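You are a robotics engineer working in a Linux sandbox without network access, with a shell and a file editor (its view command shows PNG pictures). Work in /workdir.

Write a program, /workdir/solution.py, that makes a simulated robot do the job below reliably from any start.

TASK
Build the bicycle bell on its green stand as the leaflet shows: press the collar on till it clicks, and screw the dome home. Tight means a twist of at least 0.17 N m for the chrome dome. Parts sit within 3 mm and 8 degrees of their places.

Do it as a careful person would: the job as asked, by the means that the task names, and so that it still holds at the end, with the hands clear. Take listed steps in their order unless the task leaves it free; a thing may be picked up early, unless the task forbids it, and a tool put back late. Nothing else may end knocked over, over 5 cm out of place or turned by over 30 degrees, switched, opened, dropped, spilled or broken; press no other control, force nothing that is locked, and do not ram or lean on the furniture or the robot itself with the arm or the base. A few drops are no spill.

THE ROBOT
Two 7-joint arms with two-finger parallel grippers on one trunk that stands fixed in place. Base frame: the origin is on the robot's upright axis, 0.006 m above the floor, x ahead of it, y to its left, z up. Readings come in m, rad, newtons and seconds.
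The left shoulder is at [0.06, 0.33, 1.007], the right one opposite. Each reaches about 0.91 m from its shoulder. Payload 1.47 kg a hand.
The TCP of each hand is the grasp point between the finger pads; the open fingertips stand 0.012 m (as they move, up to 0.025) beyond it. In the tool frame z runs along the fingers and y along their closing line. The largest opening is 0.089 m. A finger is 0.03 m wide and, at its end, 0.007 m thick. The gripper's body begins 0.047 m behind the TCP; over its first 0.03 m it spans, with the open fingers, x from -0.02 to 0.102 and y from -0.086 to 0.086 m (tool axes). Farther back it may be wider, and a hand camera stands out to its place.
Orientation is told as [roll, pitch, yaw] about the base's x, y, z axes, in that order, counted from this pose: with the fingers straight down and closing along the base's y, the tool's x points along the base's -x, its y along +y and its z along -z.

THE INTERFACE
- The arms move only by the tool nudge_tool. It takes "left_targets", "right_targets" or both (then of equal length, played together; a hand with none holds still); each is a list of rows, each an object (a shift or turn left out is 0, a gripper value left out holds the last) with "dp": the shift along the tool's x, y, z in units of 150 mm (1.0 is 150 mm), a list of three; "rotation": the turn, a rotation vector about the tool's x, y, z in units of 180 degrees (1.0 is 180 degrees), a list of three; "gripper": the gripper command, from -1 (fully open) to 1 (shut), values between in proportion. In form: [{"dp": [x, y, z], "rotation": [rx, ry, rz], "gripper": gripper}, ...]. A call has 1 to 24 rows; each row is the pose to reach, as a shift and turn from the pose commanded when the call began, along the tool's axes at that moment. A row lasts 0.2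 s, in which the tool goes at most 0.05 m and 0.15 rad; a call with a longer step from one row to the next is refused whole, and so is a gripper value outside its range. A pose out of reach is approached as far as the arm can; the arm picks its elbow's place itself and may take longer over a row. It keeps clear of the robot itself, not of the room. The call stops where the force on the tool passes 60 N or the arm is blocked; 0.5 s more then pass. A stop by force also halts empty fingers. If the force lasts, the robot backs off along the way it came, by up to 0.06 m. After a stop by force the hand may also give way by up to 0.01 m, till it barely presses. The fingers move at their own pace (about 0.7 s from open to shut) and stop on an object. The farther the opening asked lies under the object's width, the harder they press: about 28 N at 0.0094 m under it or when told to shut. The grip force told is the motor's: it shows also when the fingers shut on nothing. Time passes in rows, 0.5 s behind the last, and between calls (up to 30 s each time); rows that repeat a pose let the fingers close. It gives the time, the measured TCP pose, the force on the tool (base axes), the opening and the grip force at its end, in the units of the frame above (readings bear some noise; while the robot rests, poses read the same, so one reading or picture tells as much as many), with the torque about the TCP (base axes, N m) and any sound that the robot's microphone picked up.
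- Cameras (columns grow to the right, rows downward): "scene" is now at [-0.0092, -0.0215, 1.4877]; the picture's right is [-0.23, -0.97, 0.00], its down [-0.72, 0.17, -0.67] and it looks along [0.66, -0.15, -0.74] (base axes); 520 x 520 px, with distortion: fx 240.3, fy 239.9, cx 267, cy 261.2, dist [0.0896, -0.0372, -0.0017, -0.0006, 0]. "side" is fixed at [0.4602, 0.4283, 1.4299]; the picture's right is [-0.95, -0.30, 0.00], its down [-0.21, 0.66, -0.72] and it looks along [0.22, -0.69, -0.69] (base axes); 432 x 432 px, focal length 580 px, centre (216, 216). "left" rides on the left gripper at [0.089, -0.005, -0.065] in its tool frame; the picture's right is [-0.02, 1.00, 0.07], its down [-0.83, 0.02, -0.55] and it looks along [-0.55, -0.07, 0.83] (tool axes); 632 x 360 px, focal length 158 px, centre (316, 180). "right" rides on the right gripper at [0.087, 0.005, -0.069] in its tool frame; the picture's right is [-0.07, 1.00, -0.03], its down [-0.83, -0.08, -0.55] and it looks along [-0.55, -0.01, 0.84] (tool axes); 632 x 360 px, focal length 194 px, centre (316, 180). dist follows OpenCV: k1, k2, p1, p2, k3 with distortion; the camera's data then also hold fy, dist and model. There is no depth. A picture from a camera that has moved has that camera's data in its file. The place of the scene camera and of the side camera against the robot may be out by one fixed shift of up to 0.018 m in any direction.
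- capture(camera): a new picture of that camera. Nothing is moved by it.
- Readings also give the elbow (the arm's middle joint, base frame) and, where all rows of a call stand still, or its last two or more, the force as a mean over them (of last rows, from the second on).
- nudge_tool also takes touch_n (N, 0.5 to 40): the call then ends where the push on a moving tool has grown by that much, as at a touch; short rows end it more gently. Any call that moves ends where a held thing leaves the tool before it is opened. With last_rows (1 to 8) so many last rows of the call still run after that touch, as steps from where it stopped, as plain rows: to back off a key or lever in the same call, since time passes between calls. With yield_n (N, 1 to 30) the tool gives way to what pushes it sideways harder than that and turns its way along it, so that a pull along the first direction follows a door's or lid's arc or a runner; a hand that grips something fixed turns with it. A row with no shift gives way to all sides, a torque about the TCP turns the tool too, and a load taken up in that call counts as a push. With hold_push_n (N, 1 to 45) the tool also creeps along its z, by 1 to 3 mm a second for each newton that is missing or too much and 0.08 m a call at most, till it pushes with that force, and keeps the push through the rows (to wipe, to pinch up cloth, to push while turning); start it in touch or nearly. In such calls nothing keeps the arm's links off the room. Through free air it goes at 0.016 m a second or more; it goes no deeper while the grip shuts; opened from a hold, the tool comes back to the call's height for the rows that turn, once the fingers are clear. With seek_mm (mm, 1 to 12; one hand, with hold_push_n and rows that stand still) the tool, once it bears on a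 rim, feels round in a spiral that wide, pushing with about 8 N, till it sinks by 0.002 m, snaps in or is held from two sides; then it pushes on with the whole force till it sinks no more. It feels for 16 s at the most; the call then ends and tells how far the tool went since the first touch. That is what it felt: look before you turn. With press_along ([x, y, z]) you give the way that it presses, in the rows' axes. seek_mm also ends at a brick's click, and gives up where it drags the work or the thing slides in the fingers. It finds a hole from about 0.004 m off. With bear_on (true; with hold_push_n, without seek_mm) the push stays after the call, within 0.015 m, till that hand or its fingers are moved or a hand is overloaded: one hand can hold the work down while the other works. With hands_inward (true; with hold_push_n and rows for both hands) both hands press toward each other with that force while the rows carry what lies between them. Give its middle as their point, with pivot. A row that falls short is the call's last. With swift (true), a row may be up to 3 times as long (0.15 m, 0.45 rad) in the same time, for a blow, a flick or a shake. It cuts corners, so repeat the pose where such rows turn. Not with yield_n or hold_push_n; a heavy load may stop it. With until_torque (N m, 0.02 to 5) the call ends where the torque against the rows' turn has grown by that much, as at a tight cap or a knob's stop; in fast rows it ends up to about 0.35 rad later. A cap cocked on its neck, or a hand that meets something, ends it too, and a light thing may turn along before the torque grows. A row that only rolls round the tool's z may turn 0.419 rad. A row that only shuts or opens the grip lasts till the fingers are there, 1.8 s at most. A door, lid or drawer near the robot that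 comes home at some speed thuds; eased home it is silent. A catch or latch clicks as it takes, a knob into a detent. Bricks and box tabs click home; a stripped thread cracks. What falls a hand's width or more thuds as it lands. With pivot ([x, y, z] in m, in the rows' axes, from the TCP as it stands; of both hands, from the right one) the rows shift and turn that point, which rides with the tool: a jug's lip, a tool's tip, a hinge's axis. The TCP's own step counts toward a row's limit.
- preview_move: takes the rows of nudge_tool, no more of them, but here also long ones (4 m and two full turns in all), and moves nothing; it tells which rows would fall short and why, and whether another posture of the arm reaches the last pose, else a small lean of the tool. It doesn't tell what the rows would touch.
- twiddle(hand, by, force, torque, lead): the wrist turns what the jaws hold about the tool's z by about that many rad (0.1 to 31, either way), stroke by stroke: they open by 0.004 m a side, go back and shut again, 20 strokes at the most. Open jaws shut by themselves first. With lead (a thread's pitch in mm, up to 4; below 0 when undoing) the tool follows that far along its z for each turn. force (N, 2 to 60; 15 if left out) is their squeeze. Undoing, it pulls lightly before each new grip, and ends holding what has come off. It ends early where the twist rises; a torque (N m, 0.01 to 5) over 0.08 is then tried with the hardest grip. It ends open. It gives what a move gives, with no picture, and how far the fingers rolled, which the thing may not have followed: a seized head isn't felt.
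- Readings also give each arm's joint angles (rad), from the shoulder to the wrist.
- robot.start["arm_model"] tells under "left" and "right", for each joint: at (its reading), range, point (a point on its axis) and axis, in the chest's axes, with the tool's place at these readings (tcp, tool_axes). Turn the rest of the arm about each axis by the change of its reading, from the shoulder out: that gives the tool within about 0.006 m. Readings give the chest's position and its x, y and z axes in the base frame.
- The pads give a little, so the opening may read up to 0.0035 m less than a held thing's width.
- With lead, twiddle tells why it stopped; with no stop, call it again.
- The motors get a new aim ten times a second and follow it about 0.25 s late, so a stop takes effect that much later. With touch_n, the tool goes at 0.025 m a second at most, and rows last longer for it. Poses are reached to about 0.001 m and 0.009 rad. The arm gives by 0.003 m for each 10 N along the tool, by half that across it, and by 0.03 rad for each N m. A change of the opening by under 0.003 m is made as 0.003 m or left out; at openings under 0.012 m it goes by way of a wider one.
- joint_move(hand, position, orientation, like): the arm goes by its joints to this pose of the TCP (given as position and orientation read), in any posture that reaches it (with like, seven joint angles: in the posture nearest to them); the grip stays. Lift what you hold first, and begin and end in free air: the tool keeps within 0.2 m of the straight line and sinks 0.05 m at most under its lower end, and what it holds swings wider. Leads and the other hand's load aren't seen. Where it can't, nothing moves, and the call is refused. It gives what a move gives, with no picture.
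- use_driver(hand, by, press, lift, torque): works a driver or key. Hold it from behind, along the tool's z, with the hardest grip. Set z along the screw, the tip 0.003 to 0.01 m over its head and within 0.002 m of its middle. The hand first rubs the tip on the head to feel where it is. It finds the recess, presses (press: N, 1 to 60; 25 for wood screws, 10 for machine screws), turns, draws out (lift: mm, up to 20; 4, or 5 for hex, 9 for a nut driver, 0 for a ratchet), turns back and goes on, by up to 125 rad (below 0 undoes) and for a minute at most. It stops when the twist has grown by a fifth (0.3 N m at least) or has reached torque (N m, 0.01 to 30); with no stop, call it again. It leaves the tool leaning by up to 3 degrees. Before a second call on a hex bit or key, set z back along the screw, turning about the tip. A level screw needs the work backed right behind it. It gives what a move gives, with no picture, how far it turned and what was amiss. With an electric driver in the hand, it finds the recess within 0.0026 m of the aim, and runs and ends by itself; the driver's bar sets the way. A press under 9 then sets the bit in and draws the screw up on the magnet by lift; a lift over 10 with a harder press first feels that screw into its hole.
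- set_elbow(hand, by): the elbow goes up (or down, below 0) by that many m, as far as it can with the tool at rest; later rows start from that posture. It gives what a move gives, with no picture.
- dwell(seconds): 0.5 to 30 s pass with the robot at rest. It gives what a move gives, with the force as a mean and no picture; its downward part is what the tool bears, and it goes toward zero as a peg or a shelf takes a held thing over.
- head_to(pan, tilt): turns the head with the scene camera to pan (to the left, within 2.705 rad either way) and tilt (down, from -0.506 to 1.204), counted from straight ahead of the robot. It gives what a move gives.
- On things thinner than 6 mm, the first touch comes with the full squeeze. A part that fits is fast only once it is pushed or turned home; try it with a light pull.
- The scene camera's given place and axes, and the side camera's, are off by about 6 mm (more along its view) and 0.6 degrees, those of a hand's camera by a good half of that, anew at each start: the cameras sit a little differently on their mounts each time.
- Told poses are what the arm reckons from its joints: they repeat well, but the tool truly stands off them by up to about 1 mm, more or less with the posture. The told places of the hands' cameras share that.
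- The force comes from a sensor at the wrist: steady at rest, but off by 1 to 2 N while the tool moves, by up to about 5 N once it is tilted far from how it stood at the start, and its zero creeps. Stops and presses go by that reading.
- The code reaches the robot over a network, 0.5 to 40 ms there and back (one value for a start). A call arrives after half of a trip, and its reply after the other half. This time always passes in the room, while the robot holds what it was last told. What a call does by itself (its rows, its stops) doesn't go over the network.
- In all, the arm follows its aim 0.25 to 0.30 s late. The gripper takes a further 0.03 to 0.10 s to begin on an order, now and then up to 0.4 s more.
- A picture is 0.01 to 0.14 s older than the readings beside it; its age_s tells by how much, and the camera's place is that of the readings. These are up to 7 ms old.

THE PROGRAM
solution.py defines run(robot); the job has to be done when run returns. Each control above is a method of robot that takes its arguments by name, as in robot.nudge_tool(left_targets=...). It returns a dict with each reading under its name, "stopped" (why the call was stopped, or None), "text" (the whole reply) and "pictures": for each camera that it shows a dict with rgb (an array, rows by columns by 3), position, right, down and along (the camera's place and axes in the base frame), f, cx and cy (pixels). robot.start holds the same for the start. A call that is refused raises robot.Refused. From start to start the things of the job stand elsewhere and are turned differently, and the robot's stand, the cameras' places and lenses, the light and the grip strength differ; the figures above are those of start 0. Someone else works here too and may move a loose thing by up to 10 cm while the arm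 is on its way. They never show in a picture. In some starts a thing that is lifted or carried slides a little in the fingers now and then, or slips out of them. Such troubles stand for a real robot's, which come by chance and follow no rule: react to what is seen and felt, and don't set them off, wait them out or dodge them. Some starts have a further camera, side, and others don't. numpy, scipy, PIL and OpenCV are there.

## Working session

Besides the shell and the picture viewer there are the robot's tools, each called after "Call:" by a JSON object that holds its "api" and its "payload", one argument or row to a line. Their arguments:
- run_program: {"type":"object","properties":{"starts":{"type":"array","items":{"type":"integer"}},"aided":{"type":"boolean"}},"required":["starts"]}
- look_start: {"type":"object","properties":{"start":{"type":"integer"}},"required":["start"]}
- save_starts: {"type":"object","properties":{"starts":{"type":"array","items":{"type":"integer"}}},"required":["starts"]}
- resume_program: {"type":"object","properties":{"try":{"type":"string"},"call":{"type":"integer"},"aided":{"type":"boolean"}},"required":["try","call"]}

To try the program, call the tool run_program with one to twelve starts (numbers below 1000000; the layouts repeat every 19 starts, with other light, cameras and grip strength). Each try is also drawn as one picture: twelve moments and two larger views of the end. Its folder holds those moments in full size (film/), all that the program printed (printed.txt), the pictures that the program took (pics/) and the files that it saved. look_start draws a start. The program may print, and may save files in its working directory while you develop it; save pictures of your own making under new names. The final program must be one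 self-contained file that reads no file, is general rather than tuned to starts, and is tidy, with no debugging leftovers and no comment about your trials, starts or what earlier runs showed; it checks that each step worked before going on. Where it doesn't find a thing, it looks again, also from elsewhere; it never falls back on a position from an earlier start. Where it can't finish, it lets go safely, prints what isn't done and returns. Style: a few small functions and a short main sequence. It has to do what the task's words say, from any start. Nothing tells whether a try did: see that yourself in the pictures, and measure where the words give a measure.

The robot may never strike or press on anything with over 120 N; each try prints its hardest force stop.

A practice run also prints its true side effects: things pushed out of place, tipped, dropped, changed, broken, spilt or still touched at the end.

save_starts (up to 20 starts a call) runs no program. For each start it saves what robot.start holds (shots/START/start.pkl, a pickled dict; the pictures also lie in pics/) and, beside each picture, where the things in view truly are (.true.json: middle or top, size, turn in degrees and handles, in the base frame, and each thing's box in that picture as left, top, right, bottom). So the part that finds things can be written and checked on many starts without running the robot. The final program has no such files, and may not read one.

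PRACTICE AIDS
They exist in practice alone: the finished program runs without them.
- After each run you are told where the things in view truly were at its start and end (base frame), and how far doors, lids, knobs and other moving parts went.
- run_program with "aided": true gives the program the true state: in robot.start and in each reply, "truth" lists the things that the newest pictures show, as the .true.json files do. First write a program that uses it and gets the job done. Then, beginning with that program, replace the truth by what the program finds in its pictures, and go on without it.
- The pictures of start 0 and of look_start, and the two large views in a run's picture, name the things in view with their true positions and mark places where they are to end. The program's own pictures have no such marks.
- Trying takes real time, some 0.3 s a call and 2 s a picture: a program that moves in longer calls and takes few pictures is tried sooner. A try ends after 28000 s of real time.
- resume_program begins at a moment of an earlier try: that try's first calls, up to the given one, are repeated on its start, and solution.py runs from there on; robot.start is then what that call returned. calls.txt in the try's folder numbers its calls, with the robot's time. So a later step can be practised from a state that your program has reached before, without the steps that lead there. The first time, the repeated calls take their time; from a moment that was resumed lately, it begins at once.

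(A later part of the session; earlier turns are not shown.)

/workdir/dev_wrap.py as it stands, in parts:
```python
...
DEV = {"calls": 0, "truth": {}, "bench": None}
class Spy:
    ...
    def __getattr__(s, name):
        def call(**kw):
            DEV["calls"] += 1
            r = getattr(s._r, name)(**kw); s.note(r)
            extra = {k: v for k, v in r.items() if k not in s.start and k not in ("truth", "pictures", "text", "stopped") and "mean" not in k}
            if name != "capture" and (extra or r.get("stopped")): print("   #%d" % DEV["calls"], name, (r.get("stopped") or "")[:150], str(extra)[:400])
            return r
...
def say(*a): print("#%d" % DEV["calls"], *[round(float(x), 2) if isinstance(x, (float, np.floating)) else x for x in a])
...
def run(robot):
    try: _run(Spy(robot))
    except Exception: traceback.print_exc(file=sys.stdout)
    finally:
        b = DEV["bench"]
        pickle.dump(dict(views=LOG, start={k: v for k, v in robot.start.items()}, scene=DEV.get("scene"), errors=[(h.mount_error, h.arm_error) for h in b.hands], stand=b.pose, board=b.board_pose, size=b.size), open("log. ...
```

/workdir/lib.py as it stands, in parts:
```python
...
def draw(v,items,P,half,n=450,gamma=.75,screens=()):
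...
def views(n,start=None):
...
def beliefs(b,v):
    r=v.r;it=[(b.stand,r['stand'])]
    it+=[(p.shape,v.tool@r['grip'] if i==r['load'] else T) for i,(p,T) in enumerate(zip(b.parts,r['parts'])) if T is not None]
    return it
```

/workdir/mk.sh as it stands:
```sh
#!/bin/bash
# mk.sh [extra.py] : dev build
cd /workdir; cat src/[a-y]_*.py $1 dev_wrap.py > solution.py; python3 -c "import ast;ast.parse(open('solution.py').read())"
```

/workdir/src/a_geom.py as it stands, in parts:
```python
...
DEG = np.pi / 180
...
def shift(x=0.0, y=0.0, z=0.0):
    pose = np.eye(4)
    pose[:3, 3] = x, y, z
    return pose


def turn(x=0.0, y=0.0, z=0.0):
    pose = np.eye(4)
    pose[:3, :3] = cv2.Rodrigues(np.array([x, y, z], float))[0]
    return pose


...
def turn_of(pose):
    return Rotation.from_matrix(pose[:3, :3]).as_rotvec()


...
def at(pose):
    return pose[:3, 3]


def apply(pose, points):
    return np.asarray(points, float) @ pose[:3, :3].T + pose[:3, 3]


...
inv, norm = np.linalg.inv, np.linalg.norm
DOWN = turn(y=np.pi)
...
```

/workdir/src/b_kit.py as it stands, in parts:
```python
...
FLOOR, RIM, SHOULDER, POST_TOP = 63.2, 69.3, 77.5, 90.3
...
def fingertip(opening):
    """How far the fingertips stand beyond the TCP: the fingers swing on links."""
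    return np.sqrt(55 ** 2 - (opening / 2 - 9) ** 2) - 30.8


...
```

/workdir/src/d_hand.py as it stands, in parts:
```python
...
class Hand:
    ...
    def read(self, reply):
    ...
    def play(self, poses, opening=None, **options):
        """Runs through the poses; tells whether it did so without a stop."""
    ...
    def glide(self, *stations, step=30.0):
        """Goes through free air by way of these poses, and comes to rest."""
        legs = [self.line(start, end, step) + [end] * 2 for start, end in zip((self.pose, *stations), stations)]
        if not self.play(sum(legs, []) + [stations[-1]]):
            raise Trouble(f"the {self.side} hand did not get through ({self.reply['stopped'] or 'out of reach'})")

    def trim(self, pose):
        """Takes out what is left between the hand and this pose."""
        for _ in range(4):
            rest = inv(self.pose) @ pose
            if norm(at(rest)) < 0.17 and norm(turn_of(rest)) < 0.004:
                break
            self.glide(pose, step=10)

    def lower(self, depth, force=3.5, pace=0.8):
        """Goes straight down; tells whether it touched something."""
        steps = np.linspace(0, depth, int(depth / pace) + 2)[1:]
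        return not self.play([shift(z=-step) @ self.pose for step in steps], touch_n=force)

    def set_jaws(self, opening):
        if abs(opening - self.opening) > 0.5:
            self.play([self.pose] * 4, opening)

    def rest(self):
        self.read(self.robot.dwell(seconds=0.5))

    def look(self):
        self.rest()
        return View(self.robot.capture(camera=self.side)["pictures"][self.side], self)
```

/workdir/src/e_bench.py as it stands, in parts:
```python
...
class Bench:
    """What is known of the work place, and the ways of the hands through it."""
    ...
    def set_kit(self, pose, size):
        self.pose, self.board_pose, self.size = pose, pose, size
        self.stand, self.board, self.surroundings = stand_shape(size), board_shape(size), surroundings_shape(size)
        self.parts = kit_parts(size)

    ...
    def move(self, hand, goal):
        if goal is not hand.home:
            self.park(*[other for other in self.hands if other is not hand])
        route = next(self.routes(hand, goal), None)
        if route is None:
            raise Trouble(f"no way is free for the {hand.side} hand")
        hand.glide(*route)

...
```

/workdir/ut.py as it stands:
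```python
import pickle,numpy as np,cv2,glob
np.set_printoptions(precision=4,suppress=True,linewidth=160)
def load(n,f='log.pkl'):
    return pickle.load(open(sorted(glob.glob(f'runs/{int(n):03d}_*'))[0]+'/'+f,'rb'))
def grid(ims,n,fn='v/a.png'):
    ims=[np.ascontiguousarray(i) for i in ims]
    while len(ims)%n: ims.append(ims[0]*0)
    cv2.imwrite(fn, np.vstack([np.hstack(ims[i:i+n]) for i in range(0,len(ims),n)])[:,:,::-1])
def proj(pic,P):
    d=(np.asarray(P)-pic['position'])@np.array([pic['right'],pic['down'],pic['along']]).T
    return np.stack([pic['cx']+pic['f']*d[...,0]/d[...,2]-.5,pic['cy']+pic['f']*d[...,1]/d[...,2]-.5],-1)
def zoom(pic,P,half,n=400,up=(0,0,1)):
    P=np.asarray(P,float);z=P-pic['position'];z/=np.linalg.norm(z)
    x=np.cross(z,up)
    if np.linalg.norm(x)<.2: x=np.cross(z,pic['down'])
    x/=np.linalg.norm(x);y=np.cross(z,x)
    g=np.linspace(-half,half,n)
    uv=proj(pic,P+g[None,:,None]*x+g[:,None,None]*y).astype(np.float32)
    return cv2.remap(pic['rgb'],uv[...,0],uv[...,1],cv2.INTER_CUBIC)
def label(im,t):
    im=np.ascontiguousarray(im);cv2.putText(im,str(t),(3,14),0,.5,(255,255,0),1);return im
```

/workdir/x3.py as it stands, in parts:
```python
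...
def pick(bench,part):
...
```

```bash
cd /workdir && sed -i 's/and "mean" not in k}/and "mean" not in k and "joints allow" not in k and "stopped in" not in k}/; s/\[:150\]/[:90]/' dev_wrap.py && grep -v 'nudge_tool  {"[a-z]* joints allow[^}]*\]}$' runs/009*/printed.txt | cut -c1-250
```

```text
#46 [ 640.59 -206.27  759.18] -101.37 0.98 [(array([-1.03, -0.88, -9.82, -0.01,  0.57, -0.31]), array([-0.18,  0.34,  0.41])), (array([-0.32,  1.84, -6.28,  0.13, -0.15, -0.21]), array([ 0.18, -0.34, -0.41]))]
#54 lever fit [-1.76  1.84  0.31] [-209.2   -76.21   -0.18] [np.float64(0.76), np.float64(0.7)]
#54 plan right 5 [586.42   2.6 ]
#67 at [ 0.19 -0.13  0.55] [0.  0.4 0. ]
#70 closed 2.5 2.11 [0.1 0.2 0.2] 24.5
#73 lifted 2.5 [ 0.5  0.5 -0.4]
#80 stand [ 0.09 -0.04 -0.02] 0.04 0.54
#80 in hand [-0.02 -0.06  0.    0.    0.03 -0.01] 0.63
   #87 nudge_tool stopped in row 18 (right hand): the force on the tool changed by as much as was asked; the commanded pose now lies on the row's line, as far along as  {"right joints allow a turn about the tool's z of": [3.316, -3.491], 'stopped in 
#87 lowered True [-0.1   0.28 -0.17] [0.  0.7 0.1]
#89 rest [-0.    0.28 -0.17] [-0.1  0.4  0. ]
#95 [([0.621, -0.193, 0.831], 0, -102.0, [0.821, 0.842])] [ 623.51 -200.88  821.16]
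#102 spring fit [-0.53  0.38 -0.11] [-85.18  34.73   5.76] [np.float64(0.75), np.float64(0.55)]
#102 plan right 5 [583.09  -0.53]
#113 at [ 0.33 -0.18  0.5 ] [ 0.7  0.5 -0.3]
#116 closed 11.5 11.18 [ 0.9  0.5 -0.4] 27.6
#119 lifted 11.5 [ 0.3  0.2 -0.1]
#125 stand [-0.33  0.04 -0.02] 0.05 0.58
#125 in hand [ 0.12 -0.04  0.09 -0.    0.23  0.  ] 0.45
   #132 nudge_tool stopped in row 15 (right hand): the force on the tool changed by as much as was asked; the commanded pose now lies on the row's line, as far along as  {"right joints allow a turn about the tool's z of": [2.967, -3.84], 'stopped in 
#132 lowered True [-0.03 -0.19  1.53] [0.1 0.4 0. ]
#134 rest [ 0.07 -0.09  1.53] [ 0.1  0.6 -0.2]
#140 [([0.623, -0.202, 0.827], 0, -147.0, [0.823, 0.831])] [ 623.18 -200.86  823.11]
#147 cog fit [-0.14 -0.39 -0.2 ] [-84.74 -39.83   4.66] [np.float64(0.63), np.float64(0.53)]
#147 plan right 5 [520.2   -2.12]
#159 at [ 0.16  0.54 -0.05] [ 0.4  0.3 -0.2]
#162 closed 18.0 17.66 [ 0.5  0.5 -0.3] 27.8
#165 lifted 18.0 [ 0.3  0.9 -0.2]
#172 stand [ 0.23 -0.07 -0.02] -0.21 0.55
#172 in hand [-0.11  0.04 -0.21 -0.   -0.73  0.  ] 0.55
   #179 nudge_tool stopped in row 18 (right hand): the force on the tool changed by as much as was asked; the commanded pose now lies on the row's line, as far along as  {"right joints allow a turn about the tool's z of": [1.396, -5.411], 'stopped in
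#179 lowered True [0.06 0.28 0.49] [0.4 0.  0.7]
#181 rest [0.06 0.28 0.49] [0.3 0.2 0.2]
#187 [([0.638, -0.22, 0.826], 0, -26.0, [0.821, 0.831])] [ 637.91 -219.54  821.13]
#195 spinner fit [0.33 0.33 0.51] [-94.66 -95.01   0.08] [np.float64(0.64), np.float64(0.67)]
#195 plan right 5 [483.51   0.49]
#207 at [-0.78 -0.49 -0.02] [ 0.9  0.2 -0.3]
#210 closed 11.9 11.77 [ 1.   0.2 -0.5] 27.9
#213 lifted 11.9 [ 0.2  0.3 -0.2]
#219 stand [ 0.06  0.15 -0.02] 0.13 0.49
#219 in hand [-0.03 -0.03  0.13 -0.02  0.63  0.02] 0.74
   #226 nudge_tool stopped in row 24 (right hand): the force on the tool changed by as much as was asked; the commanded pose now lies on the row's line, as far along as  {"right joints allow a turn about the tool's z of": [1.222, -5.585], 'stopped in
#226 lowered True [ 0.36  0.46 14.07] [0.6 0.3 0.2]
#228 rest [ 0.56  0.46 14.07] [0.7 0.3 0. ]
#234 [([0.641, -0.207, 0.831], 0, 80.0, [0.821, 0.841])] [ 640.65 -206.21  821.11]
#242 ring fit [-0.79  0.3   0.03] [ 85.14 -45.56   7.91] [np.float64(0.54), np.float64(0.54)]
#242 plan right 5 [446.67   0.  ]
#253 at [ 0.41 -0.33 -0.18] [0.8 0.2 0. ]
#256 closed 13.7 13.15 [ 0.1  0.2 -0.3] 28.0
#259 lifted 13.7 [ 0.   0.1 -0.2]
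#265 stand [ 0.04 -0.92 -0.  ] -0.0 0.54
#265 in hand [ 0.22  0.05  0.22  0.01 -0.06 -0.  ] 0.56
#272 lowered False [-0.05  0.53 -0.83] [0.3 0.3 1.7]
#274 rest [-0.15  0.53 -0.83] [0.3 0.5 2. ]
#280 [([0.644, -0.19, 0.836], 3, -42.0, [0.834, 0.839]), ([0.57, -0.33, 0.769], 0, -93.0, [0.767, 0.771])] [ 644.02 -190.58  835.33]
#287 ring fit [0.   0.33 0.35] [134.07 -45.16   8.23] [np.float64(0.59), np.float64(0.55)]
#287 plan right 5 [435.19  -0.21]
#298 at [ 0.05  0.18 -0.15] [ 0.4  0.5 -0.1]
#301 closed 13.0 13.15 [0.7 0.3 0.1] 28.1
#304 lifted 13.0 [0.5 0.1 0.2]
#311 stand [-0.09  0.69 -0.01] -0.04 0.54
#311 in hand [ 0.16  0.01  0.13  0.   -0.45  0.  ] 0.62
#318 lowered False [ 0.43  0.52 -0.72] [0.2 0.3 1.7]
#320 rest [ 0.53  0.52 -0.72] [0.1 0.  2.7]
#326 [([0.644, -0.19, 0.837], 0, -42.0, [0.835, 0.839]), ([0.638, -0.222, 0.837], 0, 152.0, [0.835, 0.839])] [ 637.26 -222.98  835.32]
#334 collar fit [-0.78  0.53  0.09] [84.79 29.98  5.27] [np.float64(0.65), np.float64(0.71)]
#334 plan right 4.12 [519.25   1.3 ]
#345 at [0.49 0.   0.16] [ 0.6  0.4 -0.4]
#348 closed 11.5 11.77 [0.8 0.4 0.2] 27.9
#351 lifted 11.5 [0.4 0.1 0.2]
#357 stand [-0.16  0.11 -0.02] 0.28 0.53
#357 in hand [-0.55 -0.05 -0.5  -0.01  0.65  0.  ] 0.64
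   #364 nudge_tool stopped in row 7 (right hand): the force on the tool changed by as much as was asked; the commanded pose now lies on the row's line, as far along as t {"right joints allow a turn about the tool's z of": [1.222, -5.585], 'stopped in
#364 lowered True [ 0.13  0.47 11.16] [ 0.7 -0.1  0.1]
#366 rest [ 0.33  0.67 11.36] [ 0.4  0.2 -0.1]
#372 [([0.641, -0.207, 0.84], 0, -130.0, [0.836, 0.844])] [ 640.43 -206.33  835.3 ]
```

View /workdir/runs/009_start13/film.png

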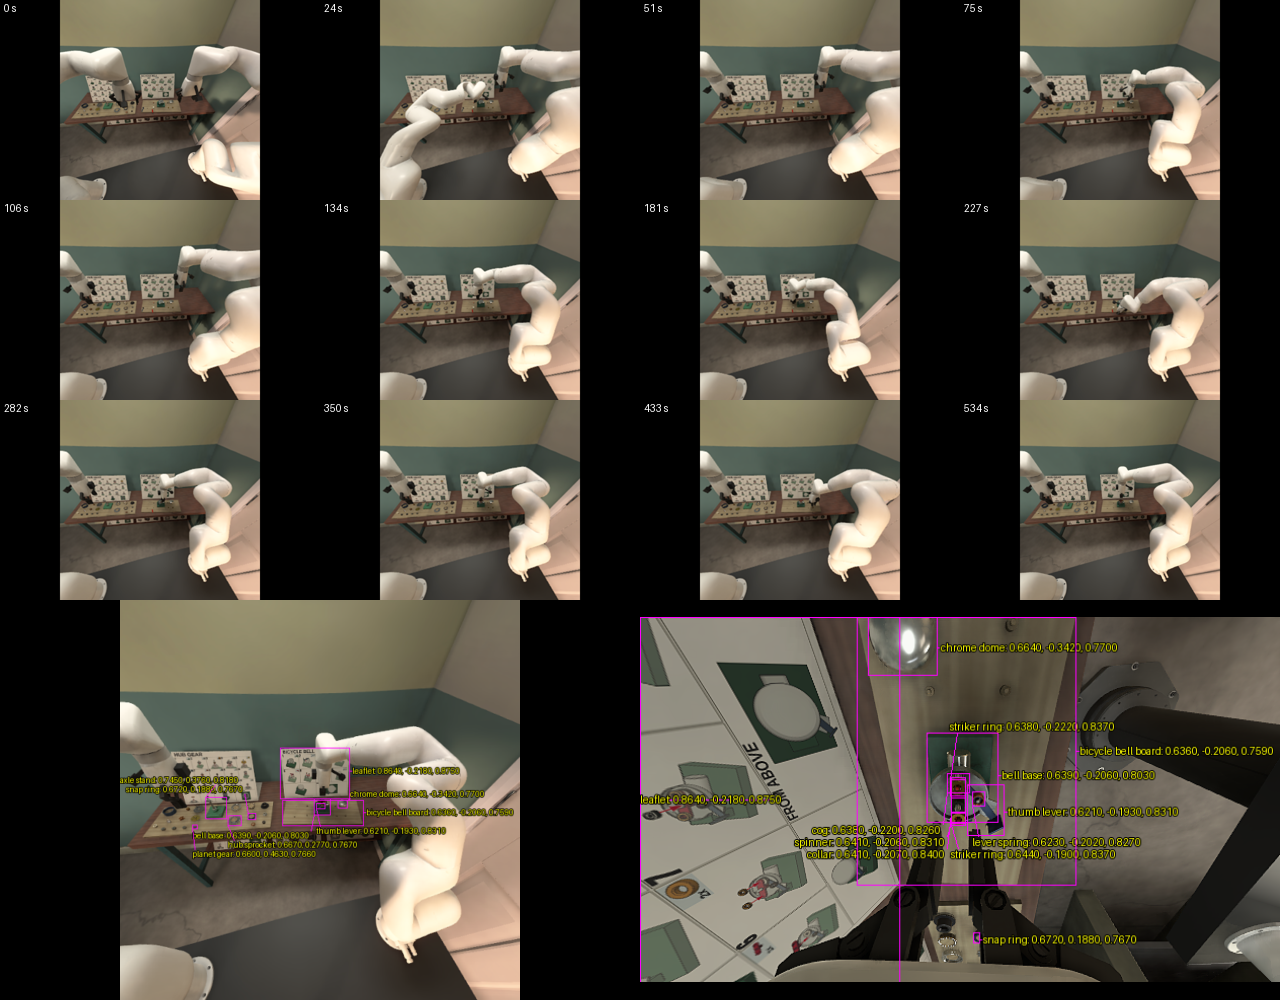

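```bash
cd /workdir && cat > t2.py <<'EOF'
from lib import *
b,V=views(9)
print([(v.n,v.tag.split('/')[-1]) for v in V[:30]])
P=[v for v in V if v.tag.endswith('put')]
ims=[]
for i in range(7):
    for j in (2,3,5):
        v=P[i*6+j];ims.append(label(draw(v,beliefs(b,v)[:i+2] if j==2 else [],apply(b.pose@b.parts[i].seat,(0,0,12)),30,330),v.n))
grid(ims,6)
EOF
python3 t2.py; python3 - <<'EOF'
import json,glob,numpy as np
for s in range(38):
    T={}
    for f in glob.glob(f'/workdir/shots/{s}/pics/*.true.json'):
        for t in json.load(open(f))['things']: T[t['name']]=t
    b=T.get('bicycle bell board');k=b['size'][0]/.4452
    a=np.radians(b['yaw']);R=np.array([[np.cos(a),np.sin(a)],[-np.sin(a),np.cos(a)]])
    def d(n): 
        if n not in T: return '   -   '
        return '%4.0f %4.0f y%2.0f'%(*(1000*R@(np.array(T[n]['centre'][:2])-b['centre'][:2])),T[n]['yaw']-b['yaw'])
    print(s,'%.2f'%k,*[n[-6:]+' '+d(n) for n in ['bell base','leaflet','axle stand','hub cone','black lock nut']],T.get('leaflet',{}).get('size'),(-1000*R@b['centre'][:2]).round())
EOF
```

```text
[(0, 'look_from'), (1, 'look_from'), (2, 'look_from'), (3, 'look_from'), (4, 'look_from'), (5, 'look_from'), (6, 'look_from'), (7, 'look_from'), (8, 'look_from'), (9, 'look_from'), (10, 'look_from'), (11, 'look_from'), (12, 'look_from'), (13, 'look_from'), (14, 'look_from'), (15, 'look_from'), (16, 'pick'), (17, 'pick'), (18, 'pick'), (19, 'pick'), (20, 'put'), (21, 'put'), (22, 'put'), (23, 'put'), (24, 'put'), (25, 'put'), (26, 'look_from'), (27, 'look_from'), (28, 'pick'), (29, 'pick')]
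0 1.06 l base   -0    4 y 0 eaflet    -     stand    -    b cone    -    ck nut -311  -69 y 0 None [ -61. -691.]
1 0.97 l base   -0    3 y 0 eaflet    -     stand    -    b cone -318  -10 y 0 ck nut -319  -68 y 0 None [  12. -694.]
2 0.92 l base    1    3 y 0 eaflet    -     stand    -    b cone -315   -9 y 2 ck nut -312  -69 y 2 None [-110. -656.]
3 1.00 l base   -0    3 y 0 eaflet    -     stand    -    b cone -313  -10 y 0 ck nut -313  -69 y 0 None [ -18. -682.]
4 1.06 l base   -0    3 y 0 eaflet    -     stand    -    b cone -319  -11 y 0 ck nut -318  -68 y 0 None [ -72. -711.]
5 1.02 l base    0    4 y 0 eaflet    -     stand    -    b cone -301  -11 y 0 ck nut -301  -72 y 0 None [ -40. -668.]
6 0.94 l base   -0    3 y 0 eaflet    -     stand    -    b cone -317   -0 y-1 ck nut -319  -63 y-1 None [-136. -662.]
7 0.93 l base    0    4 y 0 eaflet    -     stand    -    b cone    -    ck nut -302  -67 y 0 None [ -97. -729.]
8 1.04 l base   -0    3 y 0 eaflet    -     stand    -    b cone -306  -10 y 0 ck nut -307  -70 y 0 None [ -50. -651.]
9 0.97 l base   -0    4 y 0 eaflet    -     stand    -    b cone -317  -10 y 0 ck nut -317  -68 y 0 None [  19. -659.]
10 1.06 l base    0    4 y 0 eaflet    -     stand    -    b cone -301  -10 y 0 ck nut -302  -71 y 0 None [ -16. -654.]Traceback (most recent call last):
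  File "<stdin>", line 6, in <module>
TypeError: 'NoneType' object is not subscriptable
```

View /workdir/v/a.png

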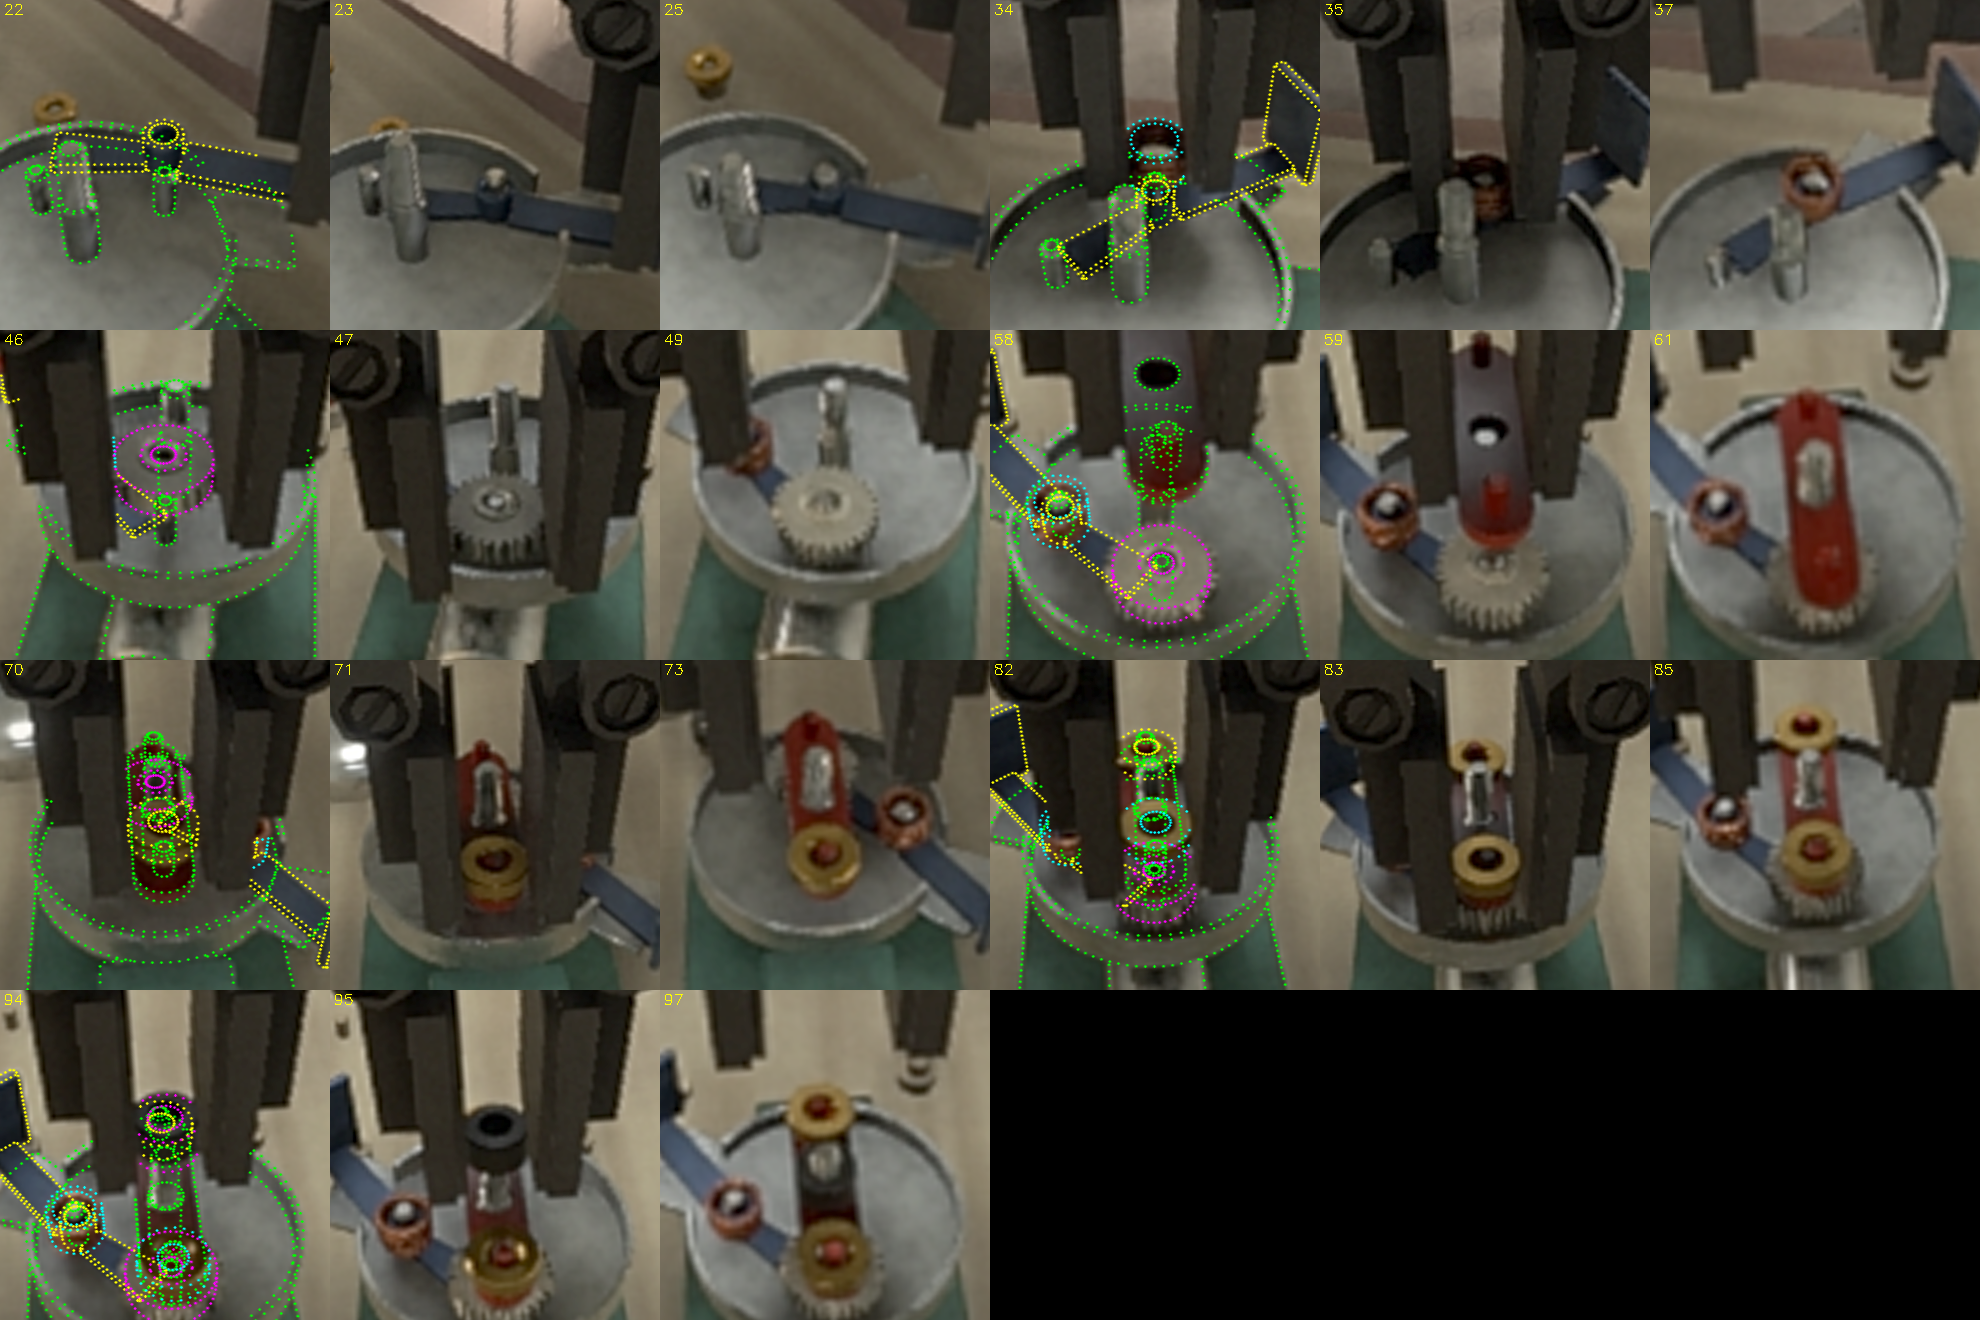

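```bash
cd /workdir && tail -3 runs/009*/calls.txt && cat > st.py <<'EOF'
# python3 st.py RUN [call] > state snippet for resumed tries
import sys,pickle,glob,base64,numpy as np
L=pickle.load(open(sorted(glob.glob(f'/workdir/runs/{int(sys.argv[1]):03d}_*'))[0]+'/log.pkl','rb'))
s=dict(L['start']);s['pictures']={k:{a:b for a,b in p.items() if a!='rgb'} for k,p in s['pictures'].items()}
V=[v for v in L['views'] if len(sys.argv)<3 or v['call']<=int(sys.argv[2])+1][-1]
d=dict(start=s,errors=L['errors'],stand=V['stand'],board=V['board'],size=L['size'],parts=V['parts'])
print(f'''
import base64,pickle
def restore(robot):
    d=pickle.loads(base64.b64decode({base64.b64encode(pickle.dumps(d))!r}))
    robot.start=d['start'];b=Bench(robot);b.set_kit(d['stand'],d['size']);b.board_pose=d['board']
    for h,e in zip(b.hands,d['errors']): h.mount_error,h.arm_error=e;h.rest()
    for p,T in zip(b.parts,d['parts']): p.pose=T
    return b
''')
EOF
python3 st.py 9 > s_.py; sed '/^def run/,$d' x3.py > x4.py; cat s_.py >> x4.py; cat >> x4.py <<'EOF'
def run(robot):
    bench=restore(robot);hand=bench.hands[1];k=bench.size
    hand.look()
    w=5.2*k+1.8
    hand.set_jaws(w);say(hand.opening)
    goal=bench.pose@shift(z=(FLOOR+14.5+7.6)*k+fingertip(w))@turn(z=np.pi)@DOWN
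    G=shift(z=9)@goal
    hand.glide(G,step=8)
    for i in range(6):
        e=at(hand.pose)-at(G);hand.rest();say('trim',e,at(hand.pose)-at(G),turn_of(hand.pose@inv(G))/DEG);hand.glide(G)
    hand.look()
    say(hand.lower(12),at(hand.pose)-at(goal),hand.force);hand.look()
    for f in (8,15,22,30,38,45):
        hand.play([hand.pose]*8,hold_push_n=f);say(f,at(hand.pose)-at(goal),hand.force);print(hand.reply['text'][-900:] if f==8 else '')
        hand.look();say(DEV['truth']['collar'])
    hand.glide(shift(z=40)@goal,step=8);hand.look()
    part=bench.parts[7]
    hand,grip,width=pick(bench,part)
    goal=bench.pose@part.seat@turn(z=53*DEG)@inv(grip)
    bench.move(hand,shift(z=part.entry+10)@goal);hand.look()
    hand.glide(shift(z=part.entry)@goal,step=8);hand.trim(shift(z=part.entry)@goal)
    say(hand.lower(part.entry+4),at(hand.pose)-at(goal),hand.force);hand.look();say(DEV['truth']['chrome dome'])
    for i in range(3):
        r=hand.read(robot.twiddle(hand=hand.side,by=12,force=15,torque=.2,lead=.8));print(r['text'])
        hand.look();say(at(hand.pose)-at(goal),DEV['truth']['chrome dome'],DEV['truth']['bell base'],DEV['truth']['thumb lever'])
    hand.glide(shift(z=40)@hand.pose,step=8);hand.look()
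EOF
./mk.sh x4.py
```

```text
370 532.8 s nudge_tool
371 533.8 s dwell
372 533.8 s capture
```

Call:
{"api": "resume_program", "payload": {
  "try": "009_start13",
  "call": 371,
  "aided": true
}}

```text
start 13: the program ran to its end; ended at 582 s after 42 calls; force stops 0; side effects: the hand isn't clear of bell ring; picture: runs/010_start13/film.png
truly, at the start (base frame, m): thumb lever middle [0.614, 0.009, 0.769], turned 115.0 degrees; lever spring middle [0.692, -0.13, 0.769], turned -101.0 degrees; cog middle [0.618, -0.115, 0.769], turned -155.0 degrees; spinner middle [0.566, -0.095, 0.769], turned 177.0 degrees; striker ring middle [0.58, -0.281, 0.769], turned -115.0 degrees; striker ring middle [0.57, -0.33, 0.769], turned -93.0 degrees; collar middle [0.654, -0.296, 0.768], turned -101.0 degrees; chrome dome middle [0.664, -0.342, 0.77], turned 81.0 degrees; black lock nut middle [0.615, 0.123, 0.766], turned -97.0 degrees; lock washer middle [0.613, 0.177, 0.767], turned -97.0 degrees; bell base middle [0.639, -0.206, 0.803], turned -101.0 degrees; hub cone middle [0.673, 0.116, 0.768], turned -97.0 degrees
truly, at the end (base frame, m): thumb lever middle [0.618, -0.195, 0.831], turned -105.0 degrees; lever spring middle [0.62, -0.204, 0.827], turned -150.0 degrees; cog middle [0.634, -0.223, 0.826], turned -29.0 degrees; spinner middle [0.637, -0.209, 0.831], turned 78.0 degrees; striker ring middle [0.641, -0.193, 0.837], turned -44.0 degrees; striker ring middle [0.634, -0.225, 0.837], turned 150.0 degrees; collar middle [0.637, -0.21, 0.839], turned -132.0 degrees; chrome dome middle [0.665, -0.342, 0.77], turned 81.0 degrees; bell base middle [0.635, -0.209, 0.803], turned -103.0 degrees; bicycle bell board middle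 [0.637, -0.205, 0.759], turned -101.0 degrees; leaflet middle [0.864, -0.218, 0.875], turned -98.0 degrees; hub sprocket middle [0.667, 0.277, 0.767], turned -97.0 degrees; lock washer middle [0.613, 0.177, 0.767], turned -97.0 degrees; hub cone middle [0.673, 0.116, 0.768], turned -97.0 degrees; planet gear middle [0.66, 0.463, 0.766], turned -97.0 degrees; black lock nut middle [0.615, 0.123, 0.766], turned -97.0 degrees
ening: 0.0889
left_gripper_force: 0.1
left_joint angles: [0.169, 0.012, -0.173, 1.756, 0.002, 1.377, 1.562]
left_elbow: [0.1161, 0.3299, 1.299]
right_position: [0.6406, -0.2056, 0.8682]
right_orientation: [0.005, 0.005, 1.382]
right_force: [-3.3, -0.6, 7.9]
right_mean force: [-3.25, -0.68, 7.41]
right_torque: [-0.1, 0.15, 0.0]
right_opening: 0.0043
right_gripper_force: 15.8
right_joint angles: [0.11, 0.518, 0.126, 1.628, -0.077, 1.007, 2.019]
right_elbow: [0.2479, -0.3032, 1.236]
right joints allow a turn about the tool's z of: [1.222, -5.585]
chest position: [-0.0002, 0.0001, 1.007]
chest axes: [[1.0, 0.0, 0.0003], [0.0, 1.0, 0.0], [-0.0003, 0.0, 1.0]]
head pan, tilt: [-0.218, 0.803]
#26 [{'name': 'collar', 'centre': [0.641, -0.207, 0.84], 'size': [0.012, 0.011, 0.007], 'yaw': -130.0, 'tilt': 0, 'foot_top_z': [0.836, 0.844]}]
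#27 15 [0.55 0.39 1.11] [-8.2 -2.  15.7]

#29 [{'name': 'collar', 'centre': [0.641, -0.206, 0.84], 'size': [0.012, 0.011, 0.007], 'yaw': -130.0, 'tilt': 0, 'foot_top_z': [0.836, 0.844]}]
#30 22 [0.65 0.49 1.11] [-8.6 -1.8 20.4]

#32 [{'name': 'collar', 'centre': [0.641, -0.206, 0.84], 'size': [0.012, 0.011, 0.007], 'yaw': -130.0, 'tilt': 0, 'foot_top_z': [0.836, 0.844]}]
#33 30 [1.15 0.59 1.21] [-13.3  -2.7  29.3]

#35 [{'name': 'collar', 'centre': [0.642, -0.206, 0.84], 'size': [0.012, 0.011, 0.007], 'yaw': -130.0, 'tilt': 1, 'foot_top_z': [0.836, 0.844]}]
   #36 nudge_tool  {'heard': 'snap'}
#36 38 [2.05 1.09 0.21] [-18.   -3.6  38.6]

#38 [{'name': 'collar', 'centre': [0.642, -0.206, 0.839], 'size': [0.012, 0.011, 0.007], 'yaw': -131.0, 'tilt': 2, 'foot_top_z': [0.835, 0.843]}]
#39 45 [2.45 1.29 0.11] [-19.5  -3.9  45.1]

#41 [{'name': 'collar', 'centre': [0.643, -0.206, 0.839], 'size': [0.012, 0.011, 0.007], 'yaw': -131.0, 'tilt': 2, 'foot_top_z': [0.835, 0.843]}]
   #42 nudge_tool stopped in row 8 (right hand): the held thing left the tool; the commanded pose is now the {}
Traceback (most recent call last):
  File "solution.py", line 756, in run
    try: _run(Spy(robot))
         ~~~~^^^^^^^^^^^^
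  File "solution.py", line 704, in run
    hand.glide(shift(z=40)@goal,step=8);hand.look()
    ~~~~~~~~~~^^^^^^^^^^^^^^^^^^^^^^^^^
  File "solution.py", line 483, in glide
    raise Trouble(f"the {self.side} hand did not get through ({self.reply['stopped'] or 'out of reach'})")
<run_path>.Trouble: the right hand did not get through (stopped in row 8 (right hand): the held thing left the tool; the commanded pose is now the measured one)
```

```bash
cd /workdir && head -20 runs/010*/printed.txt | cut -c1-250; cat > t2.py <<'EOF'
from lib import *
import sys
b,V=views(sys.argv[1]);V=eval('V['+sys.argv[2]+']') if len(sys.argv)>2 else V
grid([label(draw(v,[],apply(b.pose,(0,0,85)),40,400),v.n) for v in V],4)
EOF
python3 t2.py 10
```

```text
#5 7.6
#7 trim [ 0.25 -0.01  0.01] [ 0.35 -0.01  0.11] [ 0.07 -0.25 -0.15]
#9 trim [ 0.25 -0.01  0.11] [ 0.25 -0.01  0.11] [ 0.07 -0.25 -0.15]
#11 trim [0.15 0.09 0.01] [0.15 0.09 0.01] [-0.34  0.36 -0.21]
#13 trim [0.05 0.09 0.01] [ 0.05 -0.01  0.01] [ 0.08 -0.19  0.48]
#15 trim [-0.25  0.09  0.11] [-0.25  0.09  0.11] [ 0.11 -0.02 -0.15]
#17 trim [-0.25  0.09  0.11] [-0.25  0.09  0.11] [ 0.11 -0.02 -0.15]
   #21 nudge_tool stopped in row 15 (right hand): the force on the tool changed by as much as was asked; the {}
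#21 True [0.85 0.49 1.81] [ 0.4 -0.1  0.7]
#24 8 [0.35 0.39 1.11] [-3.3 -0.6  7.9]
t: 562.9
left_position: [0.5419, 0.3306, 1.0614]
left_orientation: [-0.003, 0.0, -1.576]
left_force: [0.2, 0.2, 0.3]
left_mean force: [0.11, 0.1, 0.24]
left_torque: [-0.02, 0.02, -0.01]
left_opening: 0.0889
left_gripper_force: 0.1
left_joint angles: [0.169, 0.012, -0.173, 1.756, 0.002, 1.377, 1.562]
left_elbow: [0.1161, 0.3299, 1.299]Traceback (most recent call last):
  File "/workdir/t2.py", line 3, in <module>
    b,V=views(sys.argv[1]);V=eval('V['+sys.argv[2]+']') if len(sys.argv)>2 else V
        ~~~~~^^^^^^^^^^^^^
  File "/workdir/lib.py", line 24, in views
    b=Bench(FakeRobot(L['start']));b.set_kit(L['stand'],L['size']);b.board_pose=L['board']
  File "/workdir/src/e_bench.py", line 10, in __init__
    self.hands = [Hand(robot, side) for side in ("left", "right")]
                  ~~~~^^^^^^^^^^^^^
  File "/workdir/src/d_hand.py", line 18, in __init__
    self.told_mount = inv(self.pose) @ camera_pose(start["pictures"][side])
                                                   ~~~~~~~~~~~~~~~~~^^^^^^
KeyError: 'left'
```

View /workdir/v/a.png

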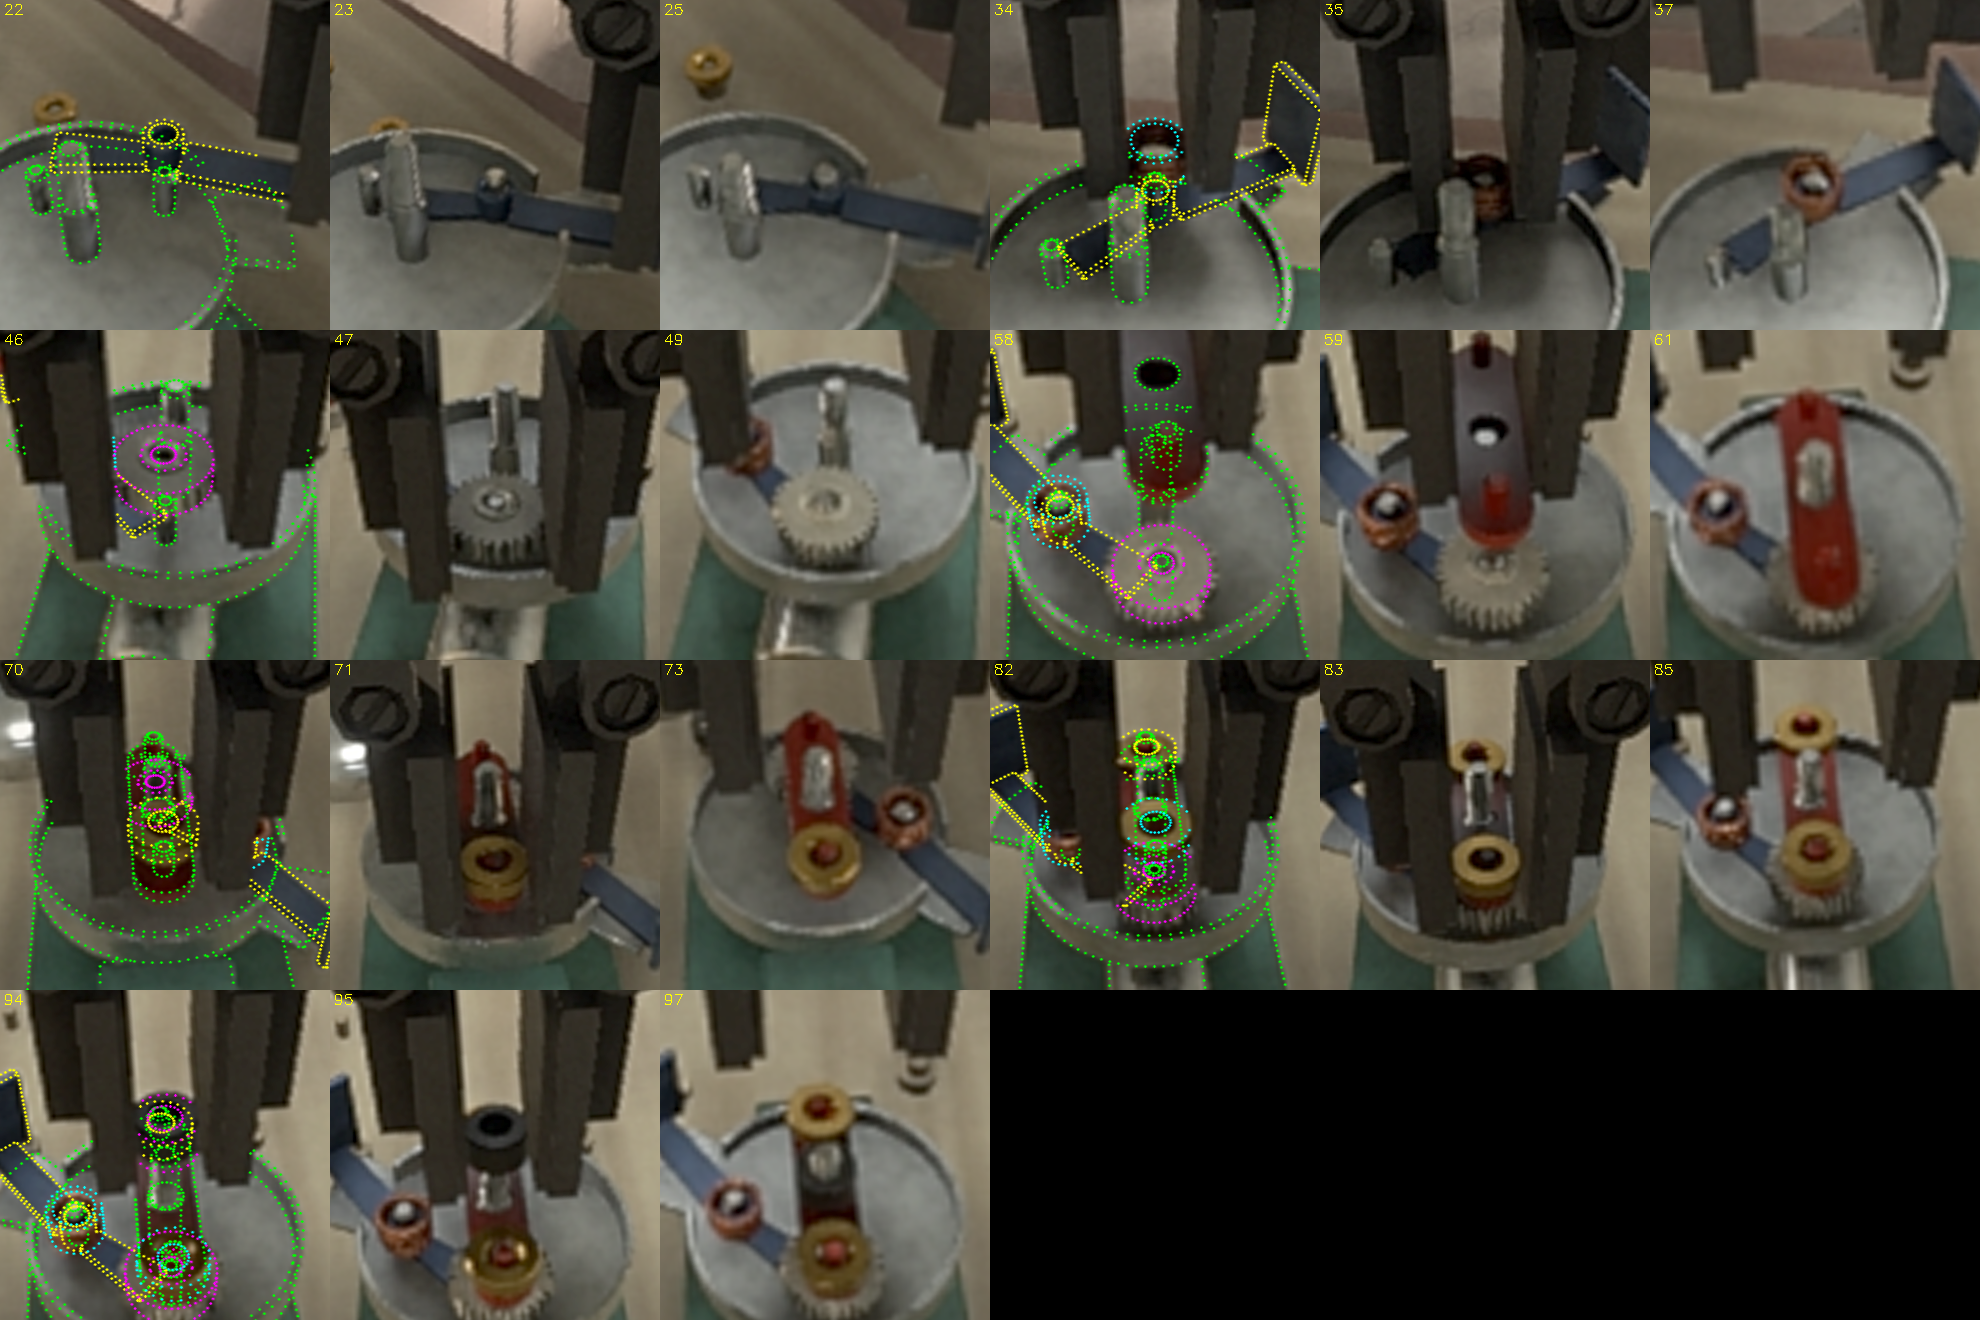

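```bash
cd /workdir && sed -i 's/start={k: v for k, v in robot.start.items()}/start=dict(b.robot.start)/' dev_wrap.py && python3 -c "
from ut import *
L=load(10);print([(v['call'],v['w']) for v in L['views']])
L=load(9);print([(v['call'],round(v['w'],1)) for v in L['views']])
"; cat runs/010*/calls.txt | tail -42 | head -26
```

```text
[(4, 16.9), (20, 7.6), (23, 7.6), (26, 4.3), (29, 4.3), (32, 4.3), (35, 4.3), (38, 4.3), (41, 4.3)]
[(6, 88.9), (9, 88.9), (12, 88.9), (15, 88.9), (18, 88.9), (21, 88.9), (24, 88.9), (28, 88.9), (31, 88.9), (34, 88.9), (37, 88.9), (40, 88.9), (43, 88.9), (46, 88.9), (51, 88.9), (54, 88.9), (60, 14.0), (67, 14.0), (70, 2.5), (73, 2.5), (77, 2.5), (80, 2.5), (86, 2.5), (89, 2.5), (92, 7.9), (95, 7.9), (99, 88.9), (102, 88.9), (106, 22.7), (113, 22.7), (116, 11.5), (119, 11.5), (122, 11.5), (125, 11.5), (131, 11.5), (134, 11.5), (137, 16.6), (140, 16.6), (144, 88.9), (147, 88.9), (152, 29.9), (159, 29.9), (162, 18.0), (165, 18.0), (169, 18.0), (172, 18.0), (178, 18.0), (181, 18.0), (184, 22.7), (187, 22.7), (191, 88.9), (195, 88.9), (200, 24.1), (207, 24.1), (210, 11.9), (213, 11.9), (216, 11.9), (219, 11.9), (225, 11.9), (228, 11.9), (231, 16.9), (234, 16.9), (238, 88.9), (242, 88.9), (246, 24.8), (253, 24.8), (256, 13.7), (259, 13.7), (262, 13.7), (265, 13.7), (271, 13.7), (274, 13.7), (277, 18.4), (280, 18.4), (284, 88.9), (287, 88.9), (291, 24.8), (298, 24.8), (301, 13.0), (304, 13.0), (308, 13.0), (311, 13.0), (317, 13.0), (320, 13.0), (323, 18.0), (326, 18.0), (330, 88.9), (334, 88.9), (338, 23.8), (345, 23.8), (348, 11.5), (351, 11.5), (354, 11.5), (357, 11.5), (363, 11.5), (366, 11.5), (369, 16.9), (372, 16.9)]
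372 535.1 s dwell
373 536.1 s dwell
374 537.1 s dwell
375 537.2 s capture
376 538.7 s nudge_tool
377 540.9 s nudge_tool
378 541.9 s dwell
379 543.2 s nudge_tool
380 544.3 s dwell
381 545.6 s nudge_tool
382 546.6 s dwell
383 548.0 s nudge_tool
384 549.0 s dwell
385 550.4 s nudge_tool
386 551.4 s dwell
387 552.7 s nudge_tool
388 553.7 s dwell
389 555.1 s nudge_tool
390 556.1 s dwell
391 556.1 s capture
392 559.7 s nudge_tool
393 560.7 s dwell
394 560.7 s capture
395 562.9 s nudge_tool
396 563.9 s dwell
397 563.9 s capture
```

```bash
cd /workdir && python3 - <<'EOF'
s=open('x4.py').read()
a=s.index("    for i in range(6):\n        e=at");b=s.index("    hand.glide(shift(z=40)@goal")
s=s[:a]+'''    hand.trim(G)
    for i in range(3):
        hand.play([shift(z=-2)@hand.pose]*2);say('plain',at(hand.pose)-at(goal),turn_of(hand.pose@inv(G))/DEG,hand.force,hand.opening)
    for i in range(12):
        hand.play([shift(*.2*hand.force[:2],-1.5)@hand.pose]*3);say(i,at(hand.pose)-at(goal),turn_of(hand.pose@inv(G))/DEG,hand.force,hand.opening)
        if 'heard' in hand.reply or hand.force[2]>45: break
    hand.look();say(DEV['truth']['collar'],hand.force)
    for i in range(12):
        hand.play([shift(*.2*hand.force[:2],3)@hand.pose]*3);say(i,at(hand.pose)-at(goal),hand.force,hand.opening)
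        if hand.force[2]<2: break
    hand.set_jaws(16)
'''+s[b:]
open('x4.py','w').write(s)
EOF
./mk.sh x4.py
```

```text
(no output)
```

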